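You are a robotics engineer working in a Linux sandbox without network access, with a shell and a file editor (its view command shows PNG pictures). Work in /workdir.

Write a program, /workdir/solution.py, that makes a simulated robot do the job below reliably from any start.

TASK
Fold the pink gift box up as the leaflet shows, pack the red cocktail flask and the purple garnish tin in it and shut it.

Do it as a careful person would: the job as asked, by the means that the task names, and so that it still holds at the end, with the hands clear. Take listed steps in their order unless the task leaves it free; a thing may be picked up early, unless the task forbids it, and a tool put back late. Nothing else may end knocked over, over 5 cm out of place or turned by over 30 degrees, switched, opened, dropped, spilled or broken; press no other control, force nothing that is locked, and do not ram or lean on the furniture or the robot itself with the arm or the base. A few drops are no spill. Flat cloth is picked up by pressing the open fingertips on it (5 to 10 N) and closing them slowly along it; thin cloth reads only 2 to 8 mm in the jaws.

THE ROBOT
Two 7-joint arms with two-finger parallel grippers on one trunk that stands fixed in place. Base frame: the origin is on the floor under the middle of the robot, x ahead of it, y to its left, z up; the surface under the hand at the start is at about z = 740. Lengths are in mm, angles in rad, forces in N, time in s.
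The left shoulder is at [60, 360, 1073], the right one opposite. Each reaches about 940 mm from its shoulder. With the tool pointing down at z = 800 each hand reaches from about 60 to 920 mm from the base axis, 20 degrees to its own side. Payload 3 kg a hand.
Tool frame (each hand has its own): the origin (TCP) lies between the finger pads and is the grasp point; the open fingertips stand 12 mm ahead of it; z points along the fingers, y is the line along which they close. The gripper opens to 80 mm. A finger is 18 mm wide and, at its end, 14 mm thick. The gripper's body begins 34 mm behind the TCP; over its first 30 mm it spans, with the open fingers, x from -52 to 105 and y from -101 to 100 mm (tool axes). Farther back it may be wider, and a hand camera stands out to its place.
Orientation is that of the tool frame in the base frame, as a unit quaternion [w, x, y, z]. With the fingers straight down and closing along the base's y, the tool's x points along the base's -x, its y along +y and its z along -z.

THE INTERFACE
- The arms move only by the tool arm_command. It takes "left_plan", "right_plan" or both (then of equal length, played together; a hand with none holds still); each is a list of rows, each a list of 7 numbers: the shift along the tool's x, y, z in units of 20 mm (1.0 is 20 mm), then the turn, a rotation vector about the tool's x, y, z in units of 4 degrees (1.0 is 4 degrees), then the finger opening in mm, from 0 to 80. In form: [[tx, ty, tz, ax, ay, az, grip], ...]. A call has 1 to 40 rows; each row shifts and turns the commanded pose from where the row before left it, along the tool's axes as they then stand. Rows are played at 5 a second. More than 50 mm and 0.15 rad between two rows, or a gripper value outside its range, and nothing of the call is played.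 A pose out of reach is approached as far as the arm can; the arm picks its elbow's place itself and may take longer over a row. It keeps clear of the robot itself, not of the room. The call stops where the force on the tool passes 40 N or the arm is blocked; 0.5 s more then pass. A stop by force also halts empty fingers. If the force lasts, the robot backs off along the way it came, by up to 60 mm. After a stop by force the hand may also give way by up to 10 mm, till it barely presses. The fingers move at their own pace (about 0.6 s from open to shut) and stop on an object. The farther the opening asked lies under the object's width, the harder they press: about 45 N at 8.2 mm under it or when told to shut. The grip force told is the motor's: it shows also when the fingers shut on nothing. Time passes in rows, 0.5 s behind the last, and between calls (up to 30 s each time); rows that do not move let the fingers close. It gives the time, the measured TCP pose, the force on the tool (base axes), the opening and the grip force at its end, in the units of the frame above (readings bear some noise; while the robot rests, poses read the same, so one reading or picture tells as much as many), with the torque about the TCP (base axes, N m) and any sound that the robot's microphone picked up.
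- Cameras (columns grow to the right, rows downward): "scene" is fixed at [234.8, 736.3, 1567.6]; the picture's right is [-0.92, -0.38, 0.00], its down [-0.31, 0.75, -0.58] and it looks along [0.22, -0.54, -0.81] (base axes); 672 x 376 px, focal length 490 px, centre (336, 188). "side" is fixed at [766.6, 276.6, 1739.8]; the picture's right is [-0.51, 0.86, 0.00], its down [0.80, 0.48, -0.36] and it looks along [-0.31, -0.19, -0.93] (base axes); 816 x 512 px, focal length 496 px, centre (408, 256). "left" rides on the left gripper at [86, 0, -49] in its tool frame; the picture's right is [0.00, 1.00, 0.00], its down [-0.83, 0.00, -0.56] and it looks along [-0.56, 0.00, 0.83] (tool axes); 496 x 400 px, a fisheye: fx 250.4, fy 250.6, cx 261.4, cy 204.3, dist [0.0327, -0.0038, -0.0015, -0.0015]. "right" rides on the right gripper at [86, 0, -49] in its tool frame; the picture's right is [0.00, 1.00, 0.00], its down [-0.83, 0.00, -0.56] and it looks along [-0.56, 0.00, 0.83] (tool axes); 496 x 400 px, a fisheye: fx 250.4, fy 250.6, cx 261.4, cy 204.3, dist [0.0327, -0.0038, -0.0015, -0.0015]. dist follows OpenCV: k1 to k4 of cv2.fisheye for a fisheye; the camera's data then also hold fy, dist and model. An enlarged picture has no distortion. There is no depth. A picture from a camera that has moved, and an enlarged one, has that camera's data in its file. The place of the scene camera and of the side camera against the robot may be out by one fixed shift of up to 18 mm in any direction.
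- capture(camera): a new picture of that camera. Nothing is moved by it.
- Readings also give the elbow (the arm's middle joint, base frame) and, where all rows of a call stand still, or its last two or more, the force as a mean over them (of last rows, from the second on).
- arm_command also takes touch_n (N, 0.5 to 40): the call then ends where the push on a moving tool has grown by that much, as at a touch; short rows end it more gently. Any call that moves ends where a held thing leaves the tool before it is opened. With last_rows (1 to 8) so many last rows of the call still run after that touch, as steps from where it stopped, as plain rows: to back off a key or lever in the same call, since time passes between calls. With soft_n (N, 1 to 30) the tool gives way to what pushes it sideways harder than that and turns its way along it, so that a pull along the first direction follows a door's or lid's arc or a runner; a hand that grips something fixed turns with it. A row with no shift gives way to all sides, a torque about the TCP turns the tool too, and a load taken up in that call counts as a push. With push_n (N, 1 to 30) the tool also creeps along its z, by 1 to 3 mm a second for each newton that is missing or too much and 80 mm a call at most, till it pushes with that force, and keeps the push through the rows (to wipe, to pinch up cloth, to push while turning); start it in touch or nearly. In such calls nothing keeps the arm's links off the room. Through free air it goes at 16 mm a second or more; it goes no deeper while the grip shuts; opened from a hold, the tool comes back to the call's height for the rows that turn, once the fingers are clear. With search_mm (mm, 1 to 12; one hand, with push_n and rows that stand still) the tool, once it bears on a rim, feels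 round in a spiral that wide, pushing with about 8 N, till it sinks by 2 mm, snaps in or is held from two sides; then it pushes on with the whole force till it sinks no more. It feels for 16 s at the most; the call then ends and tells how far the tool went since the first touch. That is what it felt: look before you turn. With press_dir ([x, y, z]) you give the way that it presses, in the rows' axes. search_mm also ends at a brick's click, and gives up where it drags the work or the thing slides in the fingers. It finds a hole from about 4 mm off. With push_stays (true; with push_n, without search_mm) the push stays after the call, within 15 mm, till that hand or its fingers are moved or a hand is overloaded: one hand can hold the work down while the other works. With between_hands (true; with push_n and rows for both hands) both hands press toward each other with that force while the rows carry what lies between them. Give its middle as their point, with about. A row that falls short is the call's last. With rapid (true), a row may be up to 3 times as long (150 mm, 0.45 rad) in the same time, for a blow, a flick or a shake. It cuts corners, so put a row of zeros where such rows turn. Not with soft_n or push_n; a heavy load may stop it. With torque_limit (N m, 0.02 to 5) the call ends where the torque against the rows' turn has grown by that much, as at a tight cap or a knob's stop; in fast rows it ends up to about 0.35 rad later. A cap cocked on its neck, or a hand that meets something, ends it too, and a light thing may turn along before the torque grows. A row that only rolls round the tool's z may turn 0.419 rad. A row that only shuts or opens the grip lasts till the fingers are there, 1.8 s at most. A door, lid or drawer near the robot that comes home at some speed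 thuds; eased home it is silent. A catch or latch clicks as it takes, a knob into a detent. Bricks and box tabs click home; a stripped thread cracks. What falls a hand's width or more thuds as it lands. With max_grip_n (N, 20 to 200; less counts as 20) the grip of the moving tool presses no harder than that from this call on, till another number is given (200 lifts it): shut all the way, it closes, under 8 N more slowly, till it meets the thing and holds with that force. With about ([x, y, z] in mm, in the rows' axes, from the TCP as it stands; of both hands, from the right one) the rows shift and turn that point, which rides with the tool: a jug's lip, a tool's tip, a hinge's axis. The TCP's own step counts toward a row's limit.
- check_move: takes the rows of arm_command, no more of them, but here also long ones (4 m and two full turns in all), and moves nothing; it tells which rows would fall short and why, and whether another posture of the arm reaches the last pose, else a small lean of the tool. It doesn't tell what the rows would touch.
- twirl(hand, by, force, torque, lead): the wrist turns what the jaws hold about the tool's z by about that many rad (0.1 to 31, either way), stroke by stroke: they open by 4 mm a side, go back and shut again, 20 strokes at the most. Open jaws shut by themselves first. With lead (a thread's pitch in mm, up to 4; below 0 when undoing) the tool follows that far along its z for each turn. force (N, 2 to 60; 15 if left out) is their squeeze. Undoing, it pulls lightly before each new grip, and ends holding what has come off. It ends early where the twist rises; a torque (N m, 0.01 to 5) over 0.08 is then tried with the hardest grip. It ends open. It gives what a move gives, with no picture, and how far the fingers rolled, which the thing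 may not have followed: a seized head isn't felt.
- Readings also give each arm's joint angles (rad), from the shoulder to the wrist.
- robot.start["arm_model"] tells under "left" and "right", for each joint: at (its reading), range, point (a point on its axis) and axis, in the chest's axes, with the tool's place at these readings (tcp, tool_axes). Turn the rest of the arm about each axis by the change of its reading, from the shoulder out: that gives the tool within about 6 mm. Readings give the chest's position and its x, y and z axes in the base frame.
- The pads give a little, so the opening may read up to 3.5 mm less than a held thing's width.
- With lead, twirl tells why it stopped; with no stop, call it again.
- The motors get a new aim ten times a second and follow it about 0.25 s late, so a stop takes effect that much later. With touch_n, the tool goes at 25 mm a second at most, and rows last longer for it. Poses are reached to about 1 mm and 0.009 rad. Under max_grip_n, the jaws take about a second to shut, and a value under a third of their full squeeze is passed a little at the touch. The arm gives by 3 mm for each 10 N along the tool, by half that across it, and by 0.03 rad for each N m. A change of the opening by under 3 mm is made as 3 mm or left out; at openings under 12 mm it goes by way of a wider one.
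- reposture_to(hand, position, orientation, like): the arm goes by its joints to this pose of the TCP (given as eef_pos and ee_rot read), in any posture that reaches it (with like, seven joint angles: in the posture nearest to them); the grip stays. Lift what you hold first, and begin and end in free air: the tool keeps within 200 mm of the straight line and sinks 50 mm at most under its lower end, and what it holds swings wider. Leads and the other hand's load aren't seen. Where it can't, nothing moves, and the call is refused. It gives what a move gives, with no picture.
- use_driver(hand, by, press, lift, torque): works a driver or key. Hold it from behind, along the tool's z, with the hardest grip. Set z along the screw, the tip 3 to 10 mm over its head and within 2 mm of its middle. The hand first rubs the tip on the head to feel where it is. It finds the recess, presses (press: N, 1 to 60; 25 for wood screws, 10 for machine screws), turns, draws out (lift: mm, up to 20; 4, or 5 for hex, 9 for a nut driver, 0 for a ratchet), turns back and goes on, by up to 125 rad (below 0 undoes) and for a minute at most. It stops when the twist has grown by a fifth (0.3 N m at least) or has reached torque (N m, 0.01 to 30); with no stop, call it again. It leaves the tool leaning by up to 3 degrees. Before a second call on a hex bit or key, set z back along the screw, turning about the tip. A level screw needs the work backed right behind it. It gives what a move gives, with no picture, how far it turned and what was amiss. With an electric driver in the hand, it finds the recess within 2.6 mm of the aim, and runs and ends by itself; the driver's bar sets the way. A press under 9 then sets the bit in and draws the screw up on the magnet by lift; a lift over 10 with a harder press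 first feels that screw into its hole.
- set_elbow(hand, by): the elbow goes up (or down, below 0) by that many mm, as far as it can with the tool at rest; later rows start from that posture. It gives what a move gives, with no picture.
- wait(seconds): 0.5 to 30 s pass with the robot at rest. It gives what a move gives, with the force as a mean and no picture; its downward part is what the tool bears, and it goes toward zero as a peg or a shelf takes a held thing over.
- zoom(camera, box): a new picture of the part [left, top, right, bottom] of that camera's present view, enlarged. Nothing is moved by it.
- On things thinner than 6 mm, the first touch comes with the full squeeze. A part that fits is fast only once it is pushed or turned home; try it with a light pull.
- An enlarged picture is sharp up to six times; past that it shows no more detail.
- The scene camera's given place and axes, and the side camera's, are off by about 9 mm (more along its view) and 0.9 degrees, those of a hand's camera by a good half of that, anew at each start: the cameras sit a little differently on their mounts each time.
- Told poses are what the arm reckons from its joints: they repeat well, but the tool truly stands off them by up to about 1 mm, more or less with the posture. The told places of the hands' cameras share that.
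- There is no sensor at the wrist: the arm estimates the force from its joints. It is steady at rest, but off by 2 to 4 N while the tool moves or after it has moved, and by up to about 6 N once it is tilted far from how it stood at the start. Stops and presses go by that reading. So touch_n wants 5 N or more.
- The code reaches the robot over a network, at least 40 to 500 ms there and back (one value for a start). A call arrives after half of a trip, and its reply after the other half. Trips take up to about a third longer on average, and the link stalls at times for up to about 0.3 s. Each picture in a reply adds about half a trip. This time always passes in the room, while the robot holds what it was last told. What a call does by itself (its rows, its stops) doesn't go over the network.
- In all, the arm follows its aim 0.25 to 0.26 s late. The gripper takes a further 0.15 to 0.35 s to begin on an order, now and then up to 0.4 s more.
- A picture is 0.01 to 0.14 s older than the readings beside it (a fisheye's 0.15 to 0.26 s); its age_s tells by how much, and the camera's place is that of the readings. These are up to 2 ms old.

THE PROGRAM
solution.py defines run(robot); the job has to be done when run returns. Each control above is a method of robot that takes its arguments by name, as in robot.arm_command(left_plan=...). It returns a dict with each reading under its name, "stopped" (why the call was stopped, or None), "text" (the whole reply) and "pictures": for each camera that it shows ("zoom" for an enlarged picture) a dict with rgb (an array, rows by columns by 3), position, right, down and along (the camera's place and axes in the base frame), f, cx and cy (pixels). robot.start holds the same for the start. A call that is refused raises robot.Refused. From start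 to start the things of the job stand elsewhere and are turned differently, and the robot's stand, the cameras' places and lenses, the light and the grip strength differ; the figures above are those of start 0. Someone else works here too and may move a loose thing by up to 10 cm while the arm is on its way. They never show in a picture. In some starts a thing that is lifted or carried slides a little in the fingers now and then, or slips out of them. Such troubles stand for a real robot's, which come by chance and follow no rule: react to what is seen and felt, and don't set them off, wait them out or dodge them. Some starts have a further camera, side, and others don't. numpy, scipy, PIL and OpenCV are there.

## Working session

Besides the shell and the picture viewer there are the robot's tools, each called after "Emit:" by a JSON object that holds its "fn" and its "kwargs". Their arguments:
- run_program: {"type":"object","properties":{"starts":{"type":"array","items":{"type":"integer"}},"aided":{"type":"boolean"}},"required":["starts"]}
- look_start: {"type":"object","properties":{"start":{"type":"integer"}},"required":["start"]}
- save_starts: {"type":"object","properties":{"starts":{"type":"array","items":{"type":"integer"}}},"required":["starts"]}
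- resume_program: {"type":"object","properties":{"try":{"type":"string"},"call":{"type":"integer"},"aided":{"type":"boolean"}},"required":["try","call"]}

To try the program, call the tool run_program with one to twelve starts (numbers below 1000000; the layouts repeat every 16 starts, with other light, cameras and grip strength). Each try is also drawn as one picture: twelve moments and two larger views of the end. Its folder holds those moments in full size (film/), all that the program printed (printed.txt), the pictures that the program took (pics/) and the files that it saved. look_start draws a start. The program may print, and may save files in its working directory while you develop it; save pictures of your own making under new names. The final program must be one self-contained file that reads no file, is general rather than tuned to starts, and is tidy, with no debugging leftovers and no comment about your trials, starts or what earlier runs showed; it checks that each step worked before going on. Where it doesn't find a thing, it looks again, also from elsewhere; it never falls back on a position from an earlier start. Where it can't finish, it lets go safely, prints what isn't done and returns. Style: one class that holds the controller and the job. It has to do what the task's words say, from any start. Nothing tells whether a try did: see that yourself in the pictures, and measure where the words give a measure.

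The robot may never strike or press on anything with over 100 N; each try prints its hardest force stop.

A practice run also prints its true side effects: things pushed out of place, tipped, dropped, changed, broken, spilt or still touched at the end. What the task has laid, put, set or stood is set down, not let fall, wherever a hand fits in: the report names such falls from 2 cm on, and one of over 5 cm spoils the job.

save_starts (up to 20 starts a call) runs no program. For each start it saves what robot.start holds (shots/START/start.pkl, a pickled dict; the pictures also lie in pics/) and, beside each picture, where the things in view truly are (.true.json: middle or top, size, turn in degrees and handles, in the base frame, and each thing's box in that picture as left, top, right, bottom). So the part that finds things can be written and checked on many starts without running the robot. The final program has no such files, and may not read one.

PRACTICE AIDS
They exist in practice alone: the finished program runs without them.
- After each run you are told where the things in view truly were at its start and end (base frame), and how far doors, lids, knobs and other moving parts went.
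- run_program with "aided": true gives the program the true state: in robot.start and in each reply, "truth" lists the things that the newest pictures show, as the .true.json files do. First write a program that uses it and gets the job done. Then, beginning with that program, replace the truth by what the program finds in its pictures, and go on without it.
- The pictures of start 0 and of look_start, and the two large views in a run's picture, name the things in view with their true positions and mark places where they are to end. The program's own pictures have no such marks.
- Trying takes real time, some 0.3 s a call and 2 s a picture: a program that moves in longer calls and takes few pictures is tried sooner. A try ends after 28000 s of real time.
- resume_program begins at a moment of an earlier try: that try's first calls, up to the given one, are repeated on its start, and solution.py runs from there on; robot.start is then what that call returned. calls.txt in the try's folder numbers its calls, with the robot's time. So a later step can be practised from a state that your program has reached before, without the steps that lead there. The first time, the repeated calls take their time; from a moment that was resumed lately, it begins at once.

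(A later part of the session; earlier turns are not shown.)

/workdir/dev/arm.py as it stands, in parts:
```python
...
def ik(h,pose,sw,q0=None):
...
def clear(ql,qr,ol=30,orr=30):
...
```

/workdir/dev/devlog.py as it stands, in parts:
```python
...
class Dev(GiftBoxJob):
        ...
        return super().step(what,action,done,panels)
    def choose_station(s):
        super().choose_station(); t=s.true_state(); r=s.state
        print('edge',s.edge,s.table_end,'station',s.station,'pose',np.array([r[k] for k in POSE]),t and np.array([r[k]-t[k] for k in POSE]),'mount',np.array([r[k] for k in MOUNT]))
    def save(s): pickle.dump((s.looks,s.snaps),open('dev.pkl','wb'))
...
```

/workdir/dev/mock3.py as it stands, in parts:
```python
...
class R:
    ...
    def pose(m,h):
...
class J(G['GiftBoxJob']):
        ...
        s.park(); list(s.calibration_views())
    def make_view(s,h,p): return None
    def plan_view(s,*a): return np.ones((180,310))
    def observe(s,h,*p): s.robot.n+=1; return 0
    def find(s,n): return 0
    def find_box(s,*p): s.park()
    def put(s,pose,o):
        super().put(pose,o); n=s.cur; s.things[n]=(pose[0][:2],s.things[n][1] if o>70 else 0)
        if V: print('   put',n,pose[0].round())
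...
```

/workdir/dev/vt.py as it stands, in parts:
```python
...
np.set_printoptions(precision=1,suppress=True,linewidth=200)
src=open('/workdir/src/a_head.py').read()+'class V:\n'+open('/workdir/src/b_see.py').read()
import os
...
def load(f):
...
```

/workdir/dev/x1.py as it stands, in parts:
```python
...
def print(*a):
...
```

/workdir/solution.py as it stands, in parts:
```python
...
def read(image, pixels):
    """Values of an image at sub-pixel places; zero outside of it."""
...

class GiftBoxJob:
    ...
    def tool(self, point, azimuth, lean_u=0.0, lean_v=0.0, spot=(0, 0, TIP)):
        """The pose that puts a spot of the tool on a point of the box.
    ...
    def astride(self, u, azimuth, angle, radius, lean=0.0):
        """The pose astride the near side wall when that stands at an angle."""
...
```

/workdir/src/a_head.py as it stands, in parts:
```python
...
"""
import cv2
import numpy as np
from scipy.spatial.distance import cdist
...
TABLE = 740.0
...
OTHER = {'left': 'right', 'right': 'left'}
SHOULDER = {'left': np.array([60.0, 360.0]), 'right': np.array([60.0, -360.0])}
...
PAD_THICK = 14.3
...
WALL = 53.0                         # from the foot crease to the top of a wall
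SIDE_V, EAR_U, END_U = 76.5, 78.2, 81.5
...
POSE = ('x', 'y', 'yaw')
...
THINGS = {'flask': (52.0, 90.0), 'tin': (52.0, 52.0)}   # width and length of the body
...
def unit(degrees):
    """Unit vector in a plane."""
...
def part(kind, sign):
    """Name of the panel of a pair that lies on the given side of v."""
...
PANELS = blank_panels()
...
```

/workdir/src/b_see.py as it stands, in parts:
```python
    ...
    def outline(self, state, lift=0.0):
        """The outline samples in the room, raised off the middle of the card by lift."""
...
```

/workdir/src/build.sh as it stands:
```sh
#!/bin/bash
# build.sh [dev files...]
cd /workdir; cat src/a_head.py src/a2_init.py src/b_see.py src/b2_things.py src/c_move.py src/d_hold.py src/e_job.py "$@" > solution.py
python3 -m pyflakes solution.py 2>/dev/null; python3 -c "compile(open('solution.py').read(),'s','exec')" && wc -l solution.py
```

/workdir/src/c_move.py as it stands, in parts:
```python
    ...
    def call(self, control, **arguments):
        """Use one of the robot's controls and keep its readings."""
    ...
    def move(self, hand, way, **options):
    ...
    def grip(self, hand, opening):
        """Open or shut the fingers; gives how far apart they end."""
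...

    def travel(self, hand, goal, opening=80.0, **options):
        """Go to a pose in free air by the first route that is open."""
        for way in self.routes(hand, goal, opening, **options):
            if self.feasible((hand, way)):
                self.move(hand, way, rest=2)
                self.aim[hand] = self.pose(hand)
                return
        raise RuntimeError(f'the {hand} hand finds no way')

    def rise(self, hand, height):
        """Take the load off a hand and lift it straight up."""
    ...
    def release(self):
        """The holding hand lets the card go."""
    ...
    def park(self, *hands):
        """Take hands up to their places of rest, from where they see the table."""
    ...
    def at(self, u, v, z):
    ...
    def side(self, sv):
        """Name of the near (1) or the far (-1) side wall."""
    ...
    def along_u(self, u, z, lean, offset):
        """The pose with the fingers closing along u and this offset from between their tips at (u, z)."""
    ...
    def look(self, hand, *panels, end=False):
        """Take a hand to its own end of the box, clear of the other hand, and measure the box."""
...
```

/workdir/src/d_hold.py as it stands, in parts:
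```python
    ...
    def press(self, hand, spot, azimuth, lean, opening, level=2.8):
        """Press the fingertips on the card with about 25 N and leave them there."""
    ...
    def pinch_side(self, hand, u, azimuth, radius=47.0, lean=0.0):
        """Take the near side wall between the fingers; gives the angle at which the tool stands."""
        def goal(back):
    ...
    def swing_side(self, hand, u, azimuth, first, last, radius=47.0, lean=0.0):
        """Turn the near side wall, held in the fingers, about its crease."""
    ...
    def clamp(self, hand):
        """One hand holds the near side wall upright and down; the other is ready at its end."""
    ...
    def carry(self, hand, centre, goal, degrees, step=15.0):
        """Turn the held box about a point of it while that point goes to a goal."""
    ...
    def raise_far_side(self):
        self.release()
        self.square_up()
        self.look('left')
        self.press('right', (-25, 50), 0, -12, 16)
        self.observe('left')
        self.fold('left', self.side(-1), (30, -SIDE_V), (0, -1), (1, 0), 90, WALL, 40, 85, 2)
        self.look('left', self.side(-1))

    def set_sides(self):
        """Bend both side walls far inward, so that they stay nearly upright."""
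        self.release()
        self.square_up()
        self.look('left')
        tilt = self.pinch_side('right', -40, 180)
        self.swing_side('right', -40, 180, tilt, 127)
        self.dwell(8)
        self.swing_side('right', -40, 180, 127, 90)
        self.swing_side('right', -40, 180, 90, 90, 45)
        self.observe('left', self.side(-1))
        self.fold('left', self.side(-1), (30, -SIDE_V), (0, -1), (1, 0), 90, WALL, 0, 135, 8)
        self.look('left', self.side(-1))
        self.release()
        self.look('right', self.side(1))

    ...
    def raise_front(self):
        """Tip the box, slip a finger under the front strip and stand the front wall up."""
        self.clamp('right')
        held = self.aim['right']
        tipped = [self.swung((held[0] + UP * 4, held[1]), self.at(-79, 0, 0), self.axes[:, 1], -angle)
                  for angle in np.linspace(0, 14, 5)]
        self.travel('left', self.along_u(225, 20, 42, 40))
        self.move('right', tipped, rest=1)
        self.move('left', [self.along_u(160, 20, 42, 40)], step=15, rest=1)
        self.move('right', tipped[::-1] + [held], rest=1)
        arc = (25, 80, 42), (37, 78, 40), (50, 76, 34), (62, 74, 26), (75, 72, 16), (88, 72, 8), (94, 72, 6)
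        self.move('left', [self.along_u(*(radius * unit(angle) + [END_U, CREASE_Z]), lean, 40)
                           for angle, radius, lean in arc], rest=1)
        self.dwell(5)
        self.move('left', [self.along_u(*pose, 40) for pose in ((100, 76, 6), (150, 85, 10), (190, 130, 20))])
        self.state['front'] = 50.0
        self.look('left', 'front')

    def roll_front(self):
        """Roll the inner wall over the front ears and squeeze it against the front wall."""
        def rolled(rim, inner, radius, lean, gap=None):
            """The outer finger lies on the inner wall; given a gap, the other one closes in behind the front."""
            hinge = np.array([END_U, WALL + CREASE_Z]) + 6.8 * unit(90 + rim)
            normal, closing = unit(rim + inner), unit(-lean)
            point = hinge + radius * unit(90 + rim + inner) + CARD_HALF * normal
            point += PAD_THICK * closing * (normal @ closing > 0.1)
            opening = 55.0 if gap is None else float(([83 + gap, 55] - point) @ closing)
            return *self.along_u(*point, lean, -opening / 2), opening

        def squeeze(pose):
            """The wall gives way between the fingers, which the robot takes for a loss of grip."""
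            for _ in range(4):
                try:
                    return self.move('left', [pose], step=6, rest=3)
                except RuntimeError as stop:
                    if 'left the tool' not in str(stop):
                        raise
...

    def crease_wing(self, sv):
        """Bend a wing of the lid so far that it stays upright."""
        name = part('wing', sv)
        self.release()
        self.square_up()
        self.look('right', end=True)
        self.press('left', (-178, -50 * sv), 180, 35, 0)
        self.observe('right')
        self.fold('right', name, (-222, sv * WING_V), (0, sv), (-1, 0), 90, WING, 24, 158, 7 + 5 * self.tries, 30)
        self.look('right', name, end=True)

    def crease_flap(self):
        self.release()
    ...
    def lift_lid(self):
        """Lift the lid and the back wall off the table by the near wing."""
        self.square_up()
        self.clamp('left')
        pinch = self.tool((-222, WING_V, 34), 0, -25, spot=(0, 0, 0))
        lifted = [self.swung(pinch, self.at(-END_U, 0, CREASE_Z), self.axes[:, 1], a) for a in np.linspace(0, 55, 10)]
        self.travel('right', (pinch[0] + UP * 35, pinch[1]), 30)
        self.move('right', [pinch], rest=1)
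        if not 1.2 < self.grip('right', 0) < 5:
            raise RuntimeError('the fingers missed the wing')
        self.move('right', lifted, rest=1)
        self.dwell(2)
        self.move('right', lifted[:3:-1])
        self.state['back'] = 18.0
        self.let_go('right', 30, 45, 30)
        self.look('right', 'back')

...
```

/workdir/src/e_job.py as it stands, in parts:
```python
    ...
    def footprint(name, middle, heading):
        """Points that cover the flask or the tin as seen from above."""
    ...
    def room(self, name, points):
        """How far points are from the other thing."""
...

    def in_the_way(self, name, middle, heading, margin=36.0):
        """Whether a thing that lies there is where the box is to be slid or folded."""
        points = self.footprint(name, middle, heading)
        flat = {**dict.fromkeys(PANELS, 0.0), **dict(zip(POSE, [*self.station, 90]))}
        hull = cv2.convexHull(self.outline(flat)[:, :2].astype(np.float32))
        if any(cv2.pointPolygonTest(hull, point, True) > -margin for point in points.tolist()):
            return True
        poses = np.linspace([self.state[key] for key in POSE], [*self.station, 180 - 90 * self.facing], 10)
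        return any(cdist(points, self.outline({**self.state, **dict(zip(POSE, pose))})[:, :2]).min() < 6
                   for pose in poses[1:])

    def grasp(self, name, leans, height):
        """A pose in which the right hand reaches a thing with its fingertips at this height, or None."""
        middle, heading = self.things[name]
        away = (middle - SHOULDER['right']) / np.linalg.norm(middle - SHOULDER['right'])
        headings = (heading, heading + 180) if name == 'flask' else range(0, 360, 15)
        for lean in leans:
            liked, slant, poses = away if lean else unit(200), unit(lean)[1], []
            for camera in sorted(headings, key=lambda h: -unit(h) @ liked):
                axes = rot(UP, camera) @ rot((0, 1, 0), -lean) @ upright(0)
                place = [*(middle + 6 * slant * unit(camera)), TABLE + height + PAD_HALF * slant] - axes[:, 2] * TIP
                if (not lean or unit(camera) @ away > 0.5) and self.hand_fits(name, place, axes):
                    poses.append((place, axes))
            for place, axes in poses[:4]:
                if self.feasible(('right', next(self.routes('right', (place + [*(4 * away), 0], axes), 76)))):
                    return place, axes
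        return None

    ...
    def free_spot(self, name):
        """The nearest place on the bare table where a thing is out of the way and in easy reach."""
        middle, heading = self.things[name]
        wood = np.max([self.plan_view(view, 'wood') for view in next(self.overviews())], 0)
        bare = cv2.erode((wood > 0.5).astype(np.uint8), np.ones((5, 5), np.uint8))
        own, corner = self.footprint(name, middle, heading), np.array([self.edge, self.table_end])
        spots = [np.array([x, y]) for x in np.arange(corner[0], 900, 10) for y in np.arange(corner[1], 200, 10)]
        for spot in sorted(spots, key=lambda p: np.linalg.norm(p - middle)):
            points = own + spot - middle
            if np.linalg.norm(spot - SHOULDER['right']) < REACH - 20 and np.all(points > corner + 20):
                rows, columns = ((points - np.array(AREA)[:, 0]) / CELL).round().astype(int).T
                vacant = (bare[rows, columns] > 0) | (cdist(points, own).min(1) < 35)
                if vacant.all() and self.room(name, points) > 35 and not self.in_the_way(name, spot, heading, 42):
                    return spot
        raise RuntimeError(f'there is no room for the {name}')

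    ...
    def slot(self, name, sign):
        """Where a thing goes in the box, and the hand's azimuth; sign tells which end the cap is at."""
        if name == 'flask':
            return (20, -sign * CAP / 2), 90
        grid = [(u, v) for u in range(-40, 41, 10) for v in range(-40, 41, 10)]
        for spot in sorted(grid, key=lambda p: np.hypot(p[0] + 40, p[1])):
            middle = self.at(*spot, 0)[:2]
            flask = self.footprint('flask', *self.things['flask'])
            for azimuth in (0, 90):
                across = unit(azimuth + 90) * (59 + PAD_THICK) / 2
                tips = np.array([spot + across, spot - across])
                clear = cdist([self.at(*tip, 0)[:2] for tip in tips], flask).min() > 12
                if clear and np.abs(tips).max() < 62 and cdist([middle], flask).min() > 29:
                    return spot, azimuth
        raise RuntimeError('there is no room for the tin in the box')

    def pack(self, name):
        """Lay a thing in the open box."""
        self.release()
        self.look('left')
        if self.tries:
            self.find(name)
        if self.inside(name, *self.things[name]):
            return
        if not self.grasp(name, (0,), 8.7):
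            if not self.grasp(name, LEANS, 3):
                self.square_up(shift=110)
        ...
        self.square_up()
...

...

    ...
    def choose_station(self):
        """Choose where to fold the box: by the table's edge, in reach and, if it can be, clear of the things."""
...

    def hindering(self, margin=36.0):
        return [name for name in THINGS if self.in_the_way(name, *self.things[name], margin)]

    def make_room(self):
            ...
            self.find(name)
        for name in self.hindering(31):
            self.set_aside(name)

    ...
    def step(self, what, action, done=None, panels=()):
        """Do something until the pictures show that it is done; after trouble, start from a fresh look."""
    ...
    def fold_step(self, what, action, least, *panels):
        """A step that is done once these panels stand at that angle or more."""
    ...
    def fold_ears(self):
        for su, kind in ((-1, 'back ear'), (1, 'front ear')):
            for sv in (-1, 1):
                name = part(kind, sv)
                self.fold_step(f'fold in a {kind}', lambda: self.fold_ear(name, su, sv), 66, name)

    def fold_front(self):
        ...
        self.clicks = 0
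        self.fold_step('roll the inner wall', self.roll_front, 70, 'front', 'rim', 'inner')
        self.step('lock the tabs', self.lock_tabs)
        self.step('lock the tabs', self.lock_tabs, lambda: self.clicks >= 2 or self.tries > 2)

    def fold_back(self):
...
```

```bash
cd /workdir; cat > /tmp/t2.py <<'E'
import sys; sys.path.insert(0,'/workdir/dev')
from arm import *
G={}; exec(open('/workdir/solution.py').read(),G)
REC=dict(pickle.load(open('/workdir/runs/043_start0/rec.pkl','rb')))
class R: start=REC['park']
s=G['GiftBoxJob'](R)
def ev(name,L,Rr,sws=((0,0),(20,0),(35,0),(35,15))):
    o=f'{name:34}'
    for x,y in ((451,180),(551,180),(601,161)):
        s.state.update(x=x,y=y,yaw=90); o+=' |'
        for a,b in sws:
            ql,e1=ik('left',L(),a); qr,e2=ik('right',Rr(),b); c=clear(ql,qr); o+=f' {c[0]:4.0f}'+('!' if max(e1,e2)>2 else ' ')
        o+=c[1][:3]+'-'+c[2][:3]
    print(o)
if __name__=='__main__':
  ev('far old roll',lambda:s.tool((30,-130,0),90,-6),lambda:s.tool((-25,50,3),0,-12))
  ev('far old',lambda:s.tool((30,-145,0),90,1),lambda:s.tool((-25,50,3),0,-12))
  ev('far 180 -12',lambda:s.tool((30,-145,0),90,0),lambda:s.tool((-25,50,3),180,-12))
  ev('far 180 -20',lambda:s.tool((30,-145,0),90,0),lambda:s.tool((-25,50,3),180,-20))
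  ev('far 180 -20 u-40 w40',lambda:s.tool((40,-145,0),90,0),lambda:s.tool((-40,50,3),180,-20))
  ev('far 180 -20 top',lambda:s.tool((30,-90,40),90,0),lambda:s.tool((-25,50,3),180,-20))
  ev('set sides',lambda:s.tool((30,-120,25),90,0),lambda:s.astride(-40,180,90,45))
  ev('set sides top',lambda:s.tool((30,-55,32),90,0),lambda:s.astride(-40,180,90,45))
  ev('set sides -50 -20',lambda:s.tool((30,-120,25),90,0),lambda:s.astride(-50,180,90,45,-20))
  ev('far wing',lambda:s.tool((-178,50,5),180,35),lambda:s.tool((-222,-130,0),90,0))
  ev('far wing roll',lambda:s.tool((-178,50,5),180,35),lambda:s.tool((-222,-115,0),90,9))
  ev('far wing top',lambda:s.tool((-178,50,5),180,35),lambda:s.tool((-222,-90,30),90,0))
  ev('near wing',lambda:s.tool((-178,-50,5),180,35),lambda:s.tool((-222,130,0),90,0))
  ev('near wing roll',lambda:s.tool((-178,-50,5),180,35),lambda:s.tool((-222,115,0),90,9))
  ev('near wing top',lambda:s.tool((-178,-50,5),180,35),lambda:s.tool((-222,90,30),90,0))
  ev('near wing high',lambda:s.tool((-178,-50,5),180,35),lambda:s.tool((-222,130,130),90,0))
  ev('flap',lambda:s.tool((-178,0,5),180,35),lambda:s.tool((-297,0,30),180,0))
E
python3 /tmp/t2.py
```

```text
far old roll                       |  -17    18    20    20 cam-han |  -21    -3    10    10 mot-l6 |  -24   -10     0     2!mot-l6
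far old                            |    3    32    32    32 cam-han |    1    14    29    29 mot-l6 |   -3    10    20    22!mot-l6
far 180 -12                        |    1    30    31    31 cam-han |   -2    13    26    26 mot-l6 |   -5     8    18    18 mot-l6
far 180 -20                        |   18    39    39    39 cam-han |   17    36    39    39 cam-han |   17    30    39    39 cam-han
far 180 -20 u-40 w40               |   35    63    63    63 cam-han |   33    56    63    63 cam-han |   34    50    63    63 mot-l6
far 180 -20 top                    |   -0    14    14    14 han-han |   -3    14    14    14 han-han |   -3    14    14    14 han-han
set sides                          |  -13    10    28    28 mot-l6 |  -26    -4     8     8 mot-l6 |  -33    -6     2     2 mot-l6
set sides top                      |  -68    -5    -3    -3 han-han |  -69   -30    -9    -9 mot-l6 |  -69   -38   -18   -18 mot-l6
set sides -50 -20                  |   34    60    60    60 cam-han |   32    56    60    60 cam-han |   32    50    60    60 cam-han
far wing                           |   40    40    38    40 mot-l6 |   40    40    40    40 han-cam |   40    40    40    40 han-cam
far wing roll                      |   29    18     5     6 mot-l6 |   29    29    29    29 han-cam |   29    29    29    29 han-cam
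far wing top                       |   16    16    16    16 han-han |   16    16    16    16 han-han |   16    16    16    16 han-han
near wing                          |   48    48    48    48 mot-l6 |   48    48    41    41 mot-l6 |   48    46    43    43 mot-l6
near wing roll                     |   30    30    17    17 mot-l6 |   30    26     5     5 mot-l6 |   29    14     6     6 mot-l6
near wing top                      |   16    16    16    16 han-han |   16    16    16    16 han-han |   16    16    16    16 han-han
near wing high                     |   47    44    35    35 mot-han |   40    41    12    12 mot-han |   40    33    11    11 mot-han
flap                               |   36    36    36    36 cam-han |   36    36    36    36 cam-han |   36    36    36    36 cam-han
```

```bash
cd /workdir; cat > /tmp/t3.py <<'E'
exec(open('/tmp/t2.py').read().split("if __name__")[0])
S=((-8,-8),(0,0),(15,0))
for hu,hv,le,wu in ((-35,30,-20,35),(-40,35,-20,40),(-40,50,-20,40),(-35,35,-25,35),(-45,35,-22,35)):
  ev(f'far {hu},{hv},{le} w{wu} roll',lambda:s.tool((wu,-130,0),90,-6),lambda:s.tool((hu,hv,8),180,le),S)
  ev(f'    top',lambda:s.tool((wu,-90,40),90,0),lambda:s.tool((hu,hv,8),180,le),S)
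ev('set sides top clamp',lambda:s.tool((30,-55,32),90,0),lambda:s.astride(-50,180,90,38,-20),S)
ev('set sides top clamp 45',lambda:s.tool((45,-55,32),90,0),lambda:s.astride(-50,180,90,38,-20),S)
E
python3 /tmp/t3.py
```

```text
far -35,30,-20 w35 roll            |  -13     5    26 han-han |  -14    -5    18 mot-l7 |  -13    -6    11 mot-l6
    top                            |  -13    -2    -2 han-han |  -11    -2    -2 han-han |   -9    -2    -2 han-han
far -40,35,-20 w40 roll            |   -2    15    33 han-han |   -3     6    28 mot-l7 |   -3     4    21 mot-l7
    top                            |   -4     7     7 han-han |   -2     7     7 han-han |    0     7     7 han-han
far -40,50,-20 w40 roll            |    8    23    48 han-han |    7    14    34 mot-l7 |    7    13    28 mot-l7
    top                            |    3    17    20 han-han |    4    14    20 han-han |    6    14    20 han-han
far -35,35,-25 w35 roll            |    4    22    32 han-han |    3    13    32 han-han |    4    11    27 mot-l7
    top                            |    6     6     6 han-han |    6     6     6 han-han |    6     6     6 han-han
far -45,35,-22 w35 roll            |    4    22    34 han-han |    3    12    34 han-han |    3    11    27 mot-l7
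    top                            |    4     9     9 han-han |    6     9     9 han-han |    8     9     9 han-han
set sides top clamp                |  -15     6     6 han-han |  -13     2     6 han-han |  -10     3     6 han-han
set sides top clamp 45             |   -3    14    14 han-han |   -1    14    14 han-han |    2    14    14 han-han
```

```bash
cd /workdir; cat dev/e19.py; grep -n "def hold" -A14 dev/p7.py dev/p3.py | cut -c1-250 | tail -18; grep -v -E "^(clock|left_|right_|chest|left joints|right joints)" runs/036_start10/log.txt | cut -c1-200; cat dev/p7.py | sed -n 1,40p | cut -c1-250
```

```text
def run(robot):
    d=Dev(robot); d.grip['right']=40; d.mv('left',[tool(d,(0,0,0),0)] if 0 else [(d.cmd['left'][0]+UP*60,d.cmd['left'][1])]); d.cap('right'); d.cap('scene'); rep(d,'start')
    try:
        d.mv('right',[tool(d,(-400,60,140),135)]); d.cap('right')
        hold(d,'left',(-178,50),180,35,w=0); d.cap('right')
        prise(d,'right','left lid wing',(-222,-72.3),(0,-1),44,90,158,7,first=1,slide=30,w2=80)
        d.mv('right',[tool(d,(-400,60,140),90)]); leave(d,'left',80); d.cap('right')
        hold(d,'left',(-178,-50),180,35,w=0)
        prise(d,'right','right lid wing',(-222,72.3),(0,1),44,90,158,7,first=-1,slide=30,w2=80)
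        d.mv('right',[tool(d,(-400,60,140),135)]); leave(d,'left',80); d.cap('right')
        hold(d,'left',(-178,0),180,35,w=60)
        prise(d,'right','lid flap',(-287.5,0),(-1,0),43.8,180,90,3,w=50)
        d.mv('right',[tool(d,(-380,0,140),180)]); leave(d,'left',120); d.cap('right'); rep(d,'end')
    except Fail as e: print('FAIL',e)
dev/p7.py:27:def hold(d,h,P,az,lu=0,N=25,w=80):
dev/p7.py-28-    travel(d,h,low(d,(*P,8),az,lu),w); zero=d.force(h)
dev/p7.py-29-    d.mv(h,[low(d,(*P,2.5),az,lu)],step=1.4)
dev/p7.py-30-    press(d,h,N,zero)
--
dev/p3.py:62:def hold(d,h,P,az,lu=0,want=(0,0,26),w=80):
dev/p3.py-63-    d.mv(h,[(*low(d,(*P,110),az,lu),w),low(d,(*P,8),az,lu)],still=1); zero=d.force(h)
dev/p3.py-64-    d.mv(h,[low(d,(*P,2.5),az,lu)],step=1.4)
dev/p3.py-65-    press(d,h,want,zero,7); rep(d,'held')
dev/p3.py-66-def clamp(d,h,u,az,lu,want,a0):
dev/p3.py-67-    H=(u,76.5); r=53+2-(46*np.cos(np.radians(lu))-32*abs(np.sin(np.radians(lu))))+12*np.cos(np.radians(lu))
dev/p3.py-68-    d.mv(h,[(*pinchpose(d,H,(0,1),90,az,130,lu),70),pinchpose(d,H,(0,1),90,az,r,lu)],still=1); zero=d.force(h)
dev/p3.py-69-    print('clamp r',r,shut(d,h),d.last[h+'_finger_force']); rep(d,'clamped')
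dev/p3.py-70-    press(d,h,want,zero,6); rep(d,'pressed')
[311] start bw=-0 fw=90 iw=86 lbe=78 lfe=90 ls=90 l=0 lf=0 rbe=86 rfe=90 rlw=0 rs=90 wt=93 | box [557.2 183.4] 89.4 0 742.0
   press 6 [-1.4  0.7 14.5] [-0.7 -0.6  6.5] [557.0, 183.0, 742.0]
   press 11.2 [-2.7  2.2 27.1] [-1.3 -1.6 11.6] [557.0, 183.0, 742.0]
left lid wing table 0.6 [-1.6  3.3  3.4] edge [43.3  1.8] [  0.1 -11.   -1.5]
    48.4 [29.  28.9] [-2.4 -6.2  2.4] [559.0, 183.0, 742.0]
   top 158 got 152.0 [0.8 0.4 4.6] rest 90.5 box [561.0, 181.0, 742.0] 178.0 0
   press 6 [-3.1 -1.2 12.3] [-0.1 -1.7  6.7] [561.0, 181.0, 742.0]
   press 12.4 [-3.8  0.9 25.5] [-1.  -3.2 12.9] [561.0, 181.0, 742.0]
right lid wing table -2.0 [-1.   1.2 -1.2] edge [42.8 -2.6] [-1.3 10.9  1.4]
    50.1 [27.  26.7] [ 1.3  5.3 -0.8] [561.0, 182.0, 742.0]
   top 158 got 151.7 [0.7 0.1 5. ] rest 90.2 box [557.0, 180.0, 742.0] -180.0 0
   press 6 [-0.7  0.6 11. ] [ 0.4 -2.1  6.7] [556.0, 181.0, 742.0]
   press 13.0 [-3.3  1.1 27.4] [-0.6 -3.7 13.6] [556.0, 181.0, 742.0]
lid flap table 0.4 [-1.   0.   3.7] edge [43.9  0.5] [-11.3   2.2   1.1]
    49.0 [28.7 28.6] [-9.2  2.   6.5] [556.0, 182.0, 742.0]
   top 90 got 88.1 [-2.1 -1.2  0.2] rest 48.5 box [556.0, 182.0, 742.0] -180.0 0
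[416] end bw=-0 fw=90 iw=86 lbe=82 lfe=90 llw=85 ls=90 l=0 lf=48 rbe=86 rfe=90 rlw=90 rs=90 wt=93 | box [556.4 182.4] 90.2 0 742.0
def prise(d,h,name,H,n,L,az,top,dwell,over=5.5,w=24,lift=7,sw=3.,first=1,slide=0,w2=None):
    fitbox(d); H=np.array([*H,0.]); N=np.array([*n,0.]); E=np.cross(N,UP)*first; R0=tool(d,H,az)[1]
    sx=-np.sign(R0[:,0]@d.B@N); sy=np.sign(R0[:,1]@d.B@E); s=w/2+7
    def at(which,r,z,roll,yaw):
        R=rax(d.B@np.cross(E,-N),yaw)@rax(d.B@np.cross(E,UP),roll)@R0
        return d.W(*(H+N*r+UP*z+E*s*which))-R@np.array([8.8*sx,s*sy*which,12]),R
    def where(which):
        p,R=d.pose(h); q=d.L(p+R@np.array([8.8*sx,s*sy*which,12]))-H; return np.array([q@N,q[2]])
    travel(d,h,at(1,L+4,6,-1,sw),w); sync(d,h)
    d.mv(h,[at(1,L+4,-1.5,-1,sw)],step=1.3); z0=where(1)[1]; F=d.B.T@d.force(h)
    d.mv(h,[at(1,L+4,z0+.3,-1,sw)]+[at(1,r,z0+.3,-1,sw) for r in np.arange(L+3,L-over-.1,-1)]); print(name,'table',round(z0,1),F,'edge',where(1),d.B.T@d.force(h))
    roll=np.degrees(np.arcsin((lift-1)/(2*s))); r1=np.sqrt(L*L-lift*lift)-over
    way=[at(1,L-over,z0+lift/2,roll/2-.5,sw),at(1,r1,z0+lift,roll,sw),at(1,r1,z0+lift,roll,0),at(-1,r1,z0+1.5,roll,-sw)]
    zt=.62*L; gap=lift-1
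    for a in (17,25,33,41,49):
        t=np.radians(a); way.append(at(-1,(L-over)*np.cos(t),min(zt,L*np.sin(t)-gap),roll*(49-a)/40,-sw*(49-a)/40))
    d.mv(h,way); print('   ',d.T[name]['now'],where(-1),d.B.T@d.force(h),d.T['pink gift box']['centre'])
    if d.T[name]['now']<20: raise Fail('prise')
    w2=w2 or w
    def over_(a,r=L-10):
        t=np.radians(a); k=np.clip((a-55)/40,0,1); ww=w+(w2-w)*k
        p,R=at(-1,r*np.cos(t)+1.4*np.sin(t),1.5+r*np.sin(t)-1.4*np.cos(t),0,0) if a>=90 else at(-1,L*np.cos(t)+1.4,zt+(a-49)/41*(r+1.5-zt),0,0)
        return p+d.B@E*(slide*k+(ww-w)/2),R,float(ww)
    d.mv(h,[over_(a) for a in np.linspace(56,top,int((top-56)/6)+1)],step=12,still=1); a=d.T[name]['now']; F=d.B.T@d.force(h); wait(d,dwell)
    p,R,_=over_(max(90,.5*top)); back=d.B@N*(8+L*max(0,np.cos(np.radians(.52*top))))
    d.mv(h,[over_(a) for a in np.arange(top,95,-15)]+[(p+back,R),(p+back+UP*60,R)],step=14); print('   top',top,'got',a,F,'rest',d.T[name]['now'],boxs(d))
def hold(d,h,P,az,lu=0,N=25,w=80):
    travel(d,h,low(d,(*P,8),az,lu),w); zero=d.force(h)
    d.mv(h,[low(d,(*P,2.5),az,lu)],step=1.4)
    press(d,h,N,zero)
```

```bash
cd /workdir; python3 - <<'E'
def sub(p,old,new,cnt=1):
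    s=open(p).read(); assert s.count(old)>=1,(p,old); open(p,'w').write(s.replace(old,new) if cnt==0 else s.replace(old,new,cnt))
c='/workdir/src/c_move.py'; d='/workdir/src/d_hold.py'; e='/workdir/src/e_job.py'
sub(c,'''    def travel(self, hand, goal, opening=80.0, **options):
        """Go to a pose in free air by the first route that is open."""
''','''    def straighten(self, hand):
        """Bring an elbow, which wanders as the arm moves, back over the line from shoulder to wrist."""
        joints, place = np.array(self.reading[hand + '_joint angles']), self.pose(hand)[0]
        free = place[2] > TABLE + 90 and np.linalg.norm(place - self.pose(OTHER[hand])[0]) > 200
        if free and abs(joints[2]) > 0.2:
            like = joints + joints[2] * np.array([np.cos(joints[1]), 0, -1, 0, 0, 0, 0])
            with suppress(RuntimeError):
                self.call('reposture_to', hand=hand, position=place.tolist(),
                          orientation=list(self.reading[hand + '_ee_rot']), like=like.tolist())
            self.aim[hand] = self.pose(hand)

    def travel(self, hand, goal, opening=80.0, **options):
        """Go to a pose in free air by the first route that is open."""
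        self.straighten(hand)
''')
sub('/workdir/src/a_head.py','import cv2\n','from contextlib import suppress\n\nimport cv2\n')
sub(d,'''            self.release()
            self.park('right')
            self.pinch_side('left', 0, 0)
            self.carry('left', self.at(0, 0, 0), goal, 180 - 90 * self.facing - self.state['yaw'] % 360)
            self.release()
            self.look('left', self.side(1))
''','''            reach = SIDE_V + 254 * unit(max(self.state[self.side(1)], 56))[0]     # to the wrist
            wrists = [self.at(0, reach, 0)[:2], goal[:2] - [reach, 0]]
            hand, azimuth = ('left', 0) if cdist(wrists, [SHOULDER['left']]).min() > 290 else ('right', 180)
            self.release()
            self.park(OTHER[hand])
            self.pinch_side(hand, 0, azimuth)
            self.carry(hand, self.at(0, 0, 0), goal, 180 - 90 * self.facing - self.state['yaw'] % 360)
            self.release()
            self.look(hand, self.side(1))
''')
sub(d,'''        self.press('right', (-25, 50), 0, -12, 16)
        self.observe('left')
        self.fold('left', self.side(-1), (30, -SIDE_V), (0, -1), (1, 0), 90, WALL, 40, 85, 2)
''','''        self.press('right', (-40, 50), 180, -20, 16)
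        self.observe('left')
        self.fold('left', self.side(-1), (38, -SIDE_V), (0, -1), (-1, 0), 90, WALL, 40, 85, 2)
''')
sub(d,'''        self.swing_side('right', -40, 180, 127, 90)
        self.swing_side('right', -40, 180, 90, 90, 45)
        self.observe('left', self.side(-1))
        self.fold('left', self.side(-1), (30, -SIDE_V), (0, -1), (1, 0), 90, WALL, 0, 135, 8)
        self.look('left', self.side(-1))
        self.release()
''','''        self.swing_side('right', -40, 180, 127, 78)
        self.release()
        self.clamp('right')
        self.observe('left', self.side(-1))
        self.fold('left', self.side(-1), (45, -SIDE_V), (0, -1), (1, 0), 90, WALL, 0, 135, 8)
        self.look('left', self.side(-1))
        self.release()
''')
s=open(d).read()
a=s.index("        self.clamp('right')\n        behind = [self.along_u"); b=s.index("    def crease_wing")
s=s[:a]+'''        self.clamp('right')
        if self.state['rim'] < 10:
            way = [self.along_u(u, z, 20, -27.5 - PAD_THICK) for u, z in ((178, 60), (150, 66), (120, 74), (95, 75))]
            self.travel('left', way[0], 55)
            self.move('left', way[1:] + [rolled(0, 0, 14, 20)], step=12)
            self.move('left', [rolled(*fold, 20) for fold in ((15, 8, 14), (30, 10, 15), (45, 10, 19))], step=3, rest=1)
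            self.move('left', [rolled(*fold, 20) for fold in ((58, 12, 28), (72, 12, 26), (85, 15, 32))], step=5, rest=1)
        else:       # the strip is bent already and has sprung back
            way = [self.along_u(u, z, lean, 40) for u, z, lean in ((150, 36, 32), (112, 38, 30), (85, 42, 22))]
            self.travel('left', way[0])
            self.move('left', way[1:], step=8, rest=1)
        self.state.update(rim=55.0, inner=55.0)
        for fold in ((92, 23, 38, 16, 3), (92, 38, 41, 12, 1), (92, 53, 42, 7, 0),
                     (92, 63, 42, 3, 0), (92, 71, 42, 0, 0), (90, 81, 42, 0, 0)):
            squeeze(rolled(*fold))
        squeeze((*self.along_u(78.1, 14.5, 0, 0), 7.5 - self.tries))
        squeeze(self.along_u(78.1, 1, 0, 0), 2)     # the palm presses the tabs into their slots
        self.grip('left', 40)
        self.rise('left', 100)
        self.release()
        if self.clicks:
            walls = ['front', 'rim', 'inner'] + [part(kind, sv) for kind in ('side', 'front ear') for sv in (1, -1)]
            self.state.update(dict.fromkeys(walls, 90.0))
        self.look('left', 'front')

'''+s[b:]
s=s.replace('''        def squeeze(pose):''','''        def squeeze(pose, step=6):''').replace("return self.move('left', [pose], step=6, rest=3)","return self.move('left', [pose], step=step, rest=3)")
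s=s.replace('"""Roll the inner wall over the front ears and squeeze it against the front wall."""','"""Roll the inner wall over the front ears, squeeze it against the front wall and lock its tabs."""')
s=s.replace("self.press('left', (-178, -50 * sv), 180, 35, 0)","self.press('left', (-178, -45 * sv), 180, 35, 0)").replace("158, 7 + 5 * self.tries, 30)","158, 16, 30)")
open(d,'w').write(s)
sub(e,'''        self.fold_step('roll the inner wall', self.roll_front, 70, 'front', 'rim', 'inner')
        self.step('lock the tabs', self.lock_tabs)
        self.step('lock the tabs', self.lock_tabs, lambda: self.clicks >= 2 or self.tries > 2)
''','''        self.step('lock the front wall', self.roll_front, lambda: self.clicks and self.state['front'] > 80, ('front',))
''')
sub(e,"        for sv in (-1, 1):\n            self.fold_step('crease a wing', lambda: self.crease_wing(sv), 80, part('wing', sv))",
"        for sv in (1, -1, 1):\n            self.fold_step('crease a wing', lambda: self.crease_wing(sv), 85, part('wing', sv))")
sub(d,"        self.look('right', name, end=True)\n\n    def crease_flap","        self.release()\n        self.look('right', part('wing', 1), part('wing', -1), end=True)\n\n    def crease_flap")
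# room making
s=open(e).read()
a=s.index("    def in_the_way("); b=s.index("    def grasp(")
s=s[:a]+'''    def leeway(self, name, middle, heading):
        """How far a thing that lies there is from where the box is to be slid and folded."""
        points = self.footprint(name, middle, heading)
        flat = {**dict.fromkeys(PANELS, 0.0), **dict(zip(POSE, [*self.station, 90]))}
        hull = cv2.convexHull(self.outline(flat)[:, :2].astype(np.float32))
        beside = -max(cv2.pointPolygonTest(hull, point, True) for point in points.tolist())
        poses = np.linspace([self.state[key] for key in POSE], [*self.station, 180 - 90 * self.facing], 10)[1:]
        swept = np.vstack([self.outline({**self.state, **dict(zip(POSE, pose))})[:, :2] for pose in poses])
        return beside if cdist(points, swept).min() > 6 else min(beside, 0)

'''+s[b:]
s=s.replace("self.room(name, points) > 35 and not self.in_the_way(name, spot, heading, 42)","self.room(name, points) > 30 and self.leeway(name, spot, heading) > 38")
s=s.replace('''        return [name for name in THINGS if self.in_the_way(name, *self.things[name], margin)]''','''        """The things that are in the way, the worst first."""
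        leeway = {name: self.leeway(name, *self.things[name]) for name in THINGS}
        return sorted((name for name in THINGS if leeway[name] < margin), key=leeway.get)''')
s=s.replace("def hindering(self, margin=36.0)","def hindering(self, margin=32.0)").replace("self.hindering(31)","self.hindering(27)")
open(e,'w').write(s)
E
sed -i 's/ print(.START.,st,/ print("START",st,{n:round(j.lee[n]) for n in j.lee},/' dev/mock3.py
python3 - <<'E'
p='/workdir/dev/mock3.py'; s=open(p).read()
s=s.replace("    def make_view(s,h,p)","    def choose_station(s):\n        super().choose_station(); s.lee={n:s.leeway(n,*s.things[n]) for n in s.things}\n    def make_view(s,h,p)")
s=s.replace("    def observe(s,h,*p): s.robot.n+=1; return 0","    def observe(s,h,*p):\n        s.robot.n+=1\n        for n in p:\n            if 'wing' in n and s.state[n]>0: s.state[n]=92\n        return 0")
open(p,'w').write(s)
E
src/build.sh; time python3 dev/mock3.py -v 10 | sed 's/np.float64//g'
```

```text
1455 solution.py
   check lift_lid ((-19.04567239211346), 'motor', 'cam') 0 ((0.56), 'r4')
   check lift_lid ((-19.04567239211346), 'motor', 'cam') 0 ((0.56), 'r4')
   check lift_lid ((-18.574432737711383), 'motor', 'cam') 0 ((0.5), 'r7')
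   check lift_lid ((-18.574432737711383), 'motor', 'cam') 0 ((0.5), 'r7')
lift the lid: the right hand finds no way
   put flask [542. 200. 764.]
   put tin [551. 140. 764.]
The box is folded, packed and shut.
START 10 {'flask': 54, 'tin': 199} calls 398 time 716 [551. 180.] reposture [3, 0, 0, 1, 1, 2, 0, 1, 1, 4, 2, 2, 24, 1, 0, 1, 3, 2, 0]
  park                                          999                swNone short 0 lim 0.4 l4
  calibration_views                              82 hand-hand      sw[0, 13] short 0 lim 0.39 r7
  raise_near_side/fold                           13 hand-hand      sw[-3, 3] short 0 lim 0.4 l4
  raise_far_side/fold                             8 motor-l6       sw[-3, 11] short 0 lim 0.23 l4
  set_sides/fold                                  8 motor-l6       sw[-3, 15] short 0 lim 0.54 l4
  fold_ear                                       -3 motor-l6       sw[6, -2] short 0 lim 0.27 l4
  raise_front                                     2 hand-hand      sw[-2, 7] short 0 lim 0.54 l4
  roll_front/squeeze                              4 motor-l7       sw[-8, 7] short 0 lim 0.54 l4
  make_room/park/travel/straighten              155 motor-l7       sw[0, 4] short 0 lim 0.4 l4
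  crease_wing/fold                               13 hand-hand      sw[20, 0] short 0 lim 0.44 l4
  crease_flap/fold                               32 cam-hand       sw[3, 2] short 0 lim 0.55 r4
  stand_clear/park/travel                        64 motor-hand     sw[11, -2] short 0 lim 0.41 l4
  lift_lid                                      -50 strap-l6       sw[-5, -48] short 0 lim 0.0 r7
  raise_back                                     19 motor-cam      sw[-5, -1] short 0 lim 0.42 r7
  pack/pick/travel                               27 motor-hand     sw[0, -4] short 0 lim 0.0 r7
  shut_lid/lower_lid                             26 motor-hand     sw[2, -2] short 0 lim 0.0 r7
  stand_clear/let_go                            198 motor-hand     sw[-2, -1] short 0 lim 0.4 l4
real	0m4.781s
user	0m4.852s
sys	0m0.064s
```

```bash
cd /workdir; sed -i "s/pinch = self.tool((-222, WING_V, 34), 0, -25, spot=(0, 0, 0))/pinch = self.tool((-222, WING_V, 34), 180, -22, spot=(0, 0, 0))/" src/d_hold.py; sed -i 's/for azimuth in (0, 90):/for azimuth in (15, 90):/' src/e_job.py; src/build.sh; (python3 dev/mock3.py 0 1 2 3 4 5 6 7 > /tmp/a.txt & python3 dev/mock3.py 8 9 10 11 12 13 14 15 > /tmp/b.txt; wait); cat /tmp/a.txt /tmp/b.txt | sed 's/np.float64//g' | awk '!/^  /||$2<3||/short [1-9]/||/lim 0.0 /' | grep -v "^The box is" | cut -c1-130
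```

```text
1455 solution.py
lift the lid: the right hand finds no way
START 0 {'flask': 82, 'tin': -75} calls 429 time 747 [451. 180.] reposture (27, 9)
  calibration_views                              83 hand-hand      sw[0, 3] short 0 lim 0.0 r7
  fold_ear                                      -22 motor-l6       sw[-1, 1] short 0 lim 0.0 l4
  raise_front                                     2 hand-hand      sw[1, 9] short 0 lim 0.22 l4
  roll_front/squeeze                             -0 motor-l7       sw[-4, 9] short 0 lim 0.24 l4
  lift_lid                                      -80 strap-l6       sw[-19, -13] short 0 lim 0.06 l4
  raise_back                                     -0 motor-cam      sw[-19, -1] short 0 lim 0.41 r4
  pack/pick/travel                               28 motor-hand     sw[1, 1] short 0 lim 0.0 r7
  shut_lid/lower_lid                             -1 motor-hand     sw[-2, -6] short 0 lim 0.0 r7
lift the lid: the right hand finds no way
START 1 {'flask': -65, 'tin': 126} calls 424 time 744 [501. 180.] reposture (23, 8)
  fold_ear                                      -17 motor-l6       sw[3, -2] short 0 lim 0.12 l4
  raise_front                                     2 hand-hand      sw[0, 7] short 0 lim 0.38 l4
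  lift_lid                                      -72 strap-l6       sw[-9, -13] short 0 lim 0.19 l4
  pack/pick/travel                               44 motor-hand     sw[0, -3] short 0 lim 0.0 r7
  shut_lid/lower_lid                             11 motor-hand     sw[1, -4] short 0 lim 0.0 r7
lift the lid: the right hand finds no way
START 2 {'flask': 49, 'tin': -46} calls 423 time 741 [501. 180.] reposture (22, 8)
  fold_ear                                      -17 motor-l6       sw[2, -3] short 0 lim 0.12 l4
  raise_front                                     2 hand-hand      sw[0, 6] short 0 lim 0.38 l4
  lift_lid                                      -72 strap-l6       sw[-9, -13] short 0 lim 0.19 l4
  pack/pick/travel                               27 motor-hand     sw[0, 0] short 0 lim 0.0 r7
  shut_lid/lower_lid                             11 motor-hand     sw[1, -4] short 0 lim 0.0 r7
lift the lid: the right hand finds no way
pack the tin: the tin is out of reach
pack the tin: the tin is out of reach
pack the tin: the tin is out of reach
pack the tin: the tin is out of reach
Stopped: could not pack the tin. Not done: packing, shutting the box.
START 3 {'flask': -95, 'tin': 161} calls 610 time 750 [551. 180.] reposture (24, 5)
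  calibration_views                             144 motor-hand     sw[0, 27] short 0 lim 0.0 r7
  fold_ear                                       -5 motor-l6       sw[5, 0] short 0 lim 0.26 l4
  raise_front                                     2 hand-hand      sw[-2, 8] short 0 lim 0.53 l4
  lift_lid                                      -59 strap-l6       sw[-5, -8] short 0 lim 0.28 l4
lift the lid: the right hand finds no way
START 4 {'flask': 115, 'tin': 154} calls 396 time 710 [601.   160.99] reposture (17, 7)
  fold_ear                                        2 motor-l7       sw[-10, 5] short 0 lim 0.44 l4
  raise_front                                     2 hand-hand      sw[-4, 5] short 0 lim 0.71 l4
  lift_lid                                      -45 motor-l6       sw[-2, -7] short 0 lim 0.35 l4
raise the far side: the box cannot be taken there
lift the lid: the right hand finds no way
START 5 {'flask': 129, 'tin': 155} calls 408 time 727 [551. 180.] reposture (18, 174)
  raise_far_side/square_up/park/travel          145 motor-cam      sw[-2, 2] short 0 lim 0.0 l6
  stand_clear/park/travel/straighten            151 l6-hand        sw[-27, 2] short 0 lim 0.0 l1
  fold_ear                                       -3 motor-l6       sw[6, -4] short 0 lim 0.27 l4
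  raise_front                                     2 hand-hand      sw[-2, 6] short 0 lim 0.54 l4
  lift_lid                                      -58 strap-l6       sw[-5, -8] short 0 lim 0.29 l4
lift the lid: the right hand finds no way
START 6 {'flask': -20, 'tin': -25} calls 447 time 777 [501. 180.] reposture (25, 8)
  calibration_views                              82 hand-hand      sw[2, -1] short 0 lim 0.0 r7
  fold_ear                                      -16 motor-l6       sw[3, 0] short 0 lim 0.12 l4
  raise_front                                     2 hand-hand      sw[0, 8] short 0 lim 0.38 l4
  lift_lid                                      -72 strap-l6       sw[-9, -13] short 0 lim 0.19 l4
  pack/pick/travel                               27 motor-hand     sw[0, -1] short 0 lim 0.0 r7
  shut_lid/lower_lid                             11 motor-hand     sw[1, -4] short 0 lim 0.0 r7
make room: there is no room for the flask
make room: there is no room for the flask
make room: there is no room for the flask
make room: there is no room for the flask
Stopped: could not make room. Not done: finding the things, the sides, the ears, the front wall, the back wall and the lid, packin
START 7 {'flask': 17, 'tin': -24} calls 49 time 48 [601.   160.99] reposture (1, 2)
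lift the lid: the right hand finds no way
START 8 {'flask': 41, 'tin': 262} calls 438 time 754 [501. 240.] reposture (19, 4)
  fold_ear                                      -20 motor-l6       sw[3, -2] short 0 lim 0.1 l4
  raise_front                                     2 hand-hand      sw[0, 6] short 0 lim 0.41 l4
  roll_front/squeeze                             -4 motor-l7       sw[-5, 6] short 0 lim 0.4 l4
  lift_lid                                      -75 strap-l6       sw[-8, -12] short 0 lim 0.19 l4
  raise_back                                     -0 motor-cam      sw[-8, -5] short 0 lim 0.36 r7
  shut_lid/lower_lid                              0 motor-hand     sw[-6, -3] short 0 lim 0.0 r7
raise the far side: the box cannot be taken there
lift the lid: the right hand finds no way
START 9 {'flask': 82, 'tin': 117} calls 410 time 730 [551. 180.] reposture (20, 190)
  raise_far_side/square_up/park/travel          138 motor-cam      sw[0, 5] short 10 lim 0.0 l6
  stand_clear/park/travel                       130 motor-hand     sw[-47, 5] short 10 lim 0.0 l6
  fold_ear                                       -3 motor-l6       sw[6, -2] short 0 lim 0.27 l4
  raise_front                                     2 hand-hand      sw[-2, 7] short 0 lim 0.54 l4
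  lift_lid                                      -58 strap-l6       sw[-5, -8] short 0 lim 0.29 l4
lift the lid: the right hand finds no way
START 10 {'flask': 54, 'tin': 199} calls 396 time 708 [551. 180.] reposture (17, 4)
  fold_ear                                       -3 motor-l6       sw[6, -2] short 0 lim 0.27 l4
  raise_front                                     2 hand-hand      sw[-2, 7] short 0 lim 0.54 l4
  lift_lid                                      -58 strap-l6       sw[-5, -8] short 0 lim 0.29 l4
  shut_lid/lower_lid                             26 motor-hand     sw[2, -2] short 0 lim 0.0 r7
lift the lid: the right hand finds no way
START 11 {'flask': 160, 'tin': 158} calls 404 time 724 [501. 180.] reposture (23, 8)
  fold_ear                                      -18 motor-l6       sw[1, 0] short 0 lim 0.12 l4
  raise_front                                     2 hand-hand      sw[0, 8] short 0 lim 0.38 l4
  lift_lid                                      -72 strap-l6       sw[-9, -13] short 0 lim 0.19 l4
  pack/pick/travel                               27 motor-hand     sw[0, -5] short 0 lim 0.0 r7
  shut_lid/lower_lid                             11 motor-hand     sw[1, -4] short 0 lim 0.0 r7
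lift the lid: the right hand finds no way
START 12 {'flask': 257, 'tin': 89} calls 408 time 733 [451. 180.] reposture (27, 9)
  fold_ear                                      -22 motor-l6       sw[0, 1] short 0 lim 0.0 l4
  raise_front                                     2 hand-hand      sw[1, 9] short 0 lim 0.22 l4
  roll_front/squeeze                             -0 motor-l7       sw[-4, 9] short 0 lim 0.24 l4
  lift_lid                                      -80 strap-l6       sw[-19, -13] short 0 lim 0.06 l4
  raise_back                                     -0 motor-cam      sw[-19, -1] short 0 lim 0.41 r4
  pack/pick/travel                               45 motor-hand     sw[1, 1] short 0 lim 0.0 r7
  shut_lid/lower_lid                             -1 motor-hand     sw[-2, -6] short 0 lim 0.0 r7
lift the lid: the right hand finds no way
START 13 {'flask': 39, 'tin': 192} calls 408 time 733 [451. 210.] reposture (26, 82)
  calibration_views                              82 hand-hand      sw[2, -4] short 0 lim 0.0 r7
  raise_near_side/fold                           14 hand-hand      sw[-3, 21] short 0 lim 0.0 r7
  fold_ear                                      -28 motor-l6       sw[-10, 9] short 0 lim 0.0 l4
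  raise_front                                     2 hand-hand      sw[2, 9] short 0 lim 0.24 l4
  roll_front/squeeze                              1 motor-l7       sw[-3, 9] short 0 lim 0.24 l4
  lift_lid                                      -74 strap-l6       sw[-14, -14] short 0 lim 0.06 l4
  raise_back                                     -4 motor-cam      sw[-14, -2] short 0 lim 0.39 r7
  pack/pick/travel                               19 motor-hand     sw[1, -6] short 0 lim 0.0 r7
  shut_lid/lower_lid                             -4 motor-hand     sw[-2, -6] short 0 lim 0.0 r7
raise the far side: the box cannot be taken there
lift the lid: the right hand finds no way
START 14 {'flask': 132, 'tin': 288} calls 410 time 733 [551. 180.] reposture (20, 189)
  raise_far_side/square_up/park/travel          134 motor-cam      sw[1, 5] short 9 lim 0.0 l6
  stand_clear/park/travel                       140 motor-hand     sw[-46, 5] short 9 lim 0.0 l6
  fold_ear                                       -3 motor-l6       sw[6, -2] short 0 lim 0.27 l4
  raise_front                                     2 hand-hand      sw[-2, 7] short 0 lim 0.54 l4
  lift_lid                                      -58 strap-l6       sw[-5, -8] short 0 lim 0.29 l4
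lift the lid: the right hand finds no way
START 15 {'flask': 140, 'tin': 46} calls 424 time 762 [601.   160.99] reposture (18, 4)
  fold_ear                                       -3 motor-l6       sw[-13, 5] short 0 lim 0.42 l4
  raise_front                                     2 hand-hand      sw[-4, 5] short 0 lim 0.7 l4
  lift_lid                                      -46 motor-l6       sw[-3, -7] short 0 lim 0.35 l4
```

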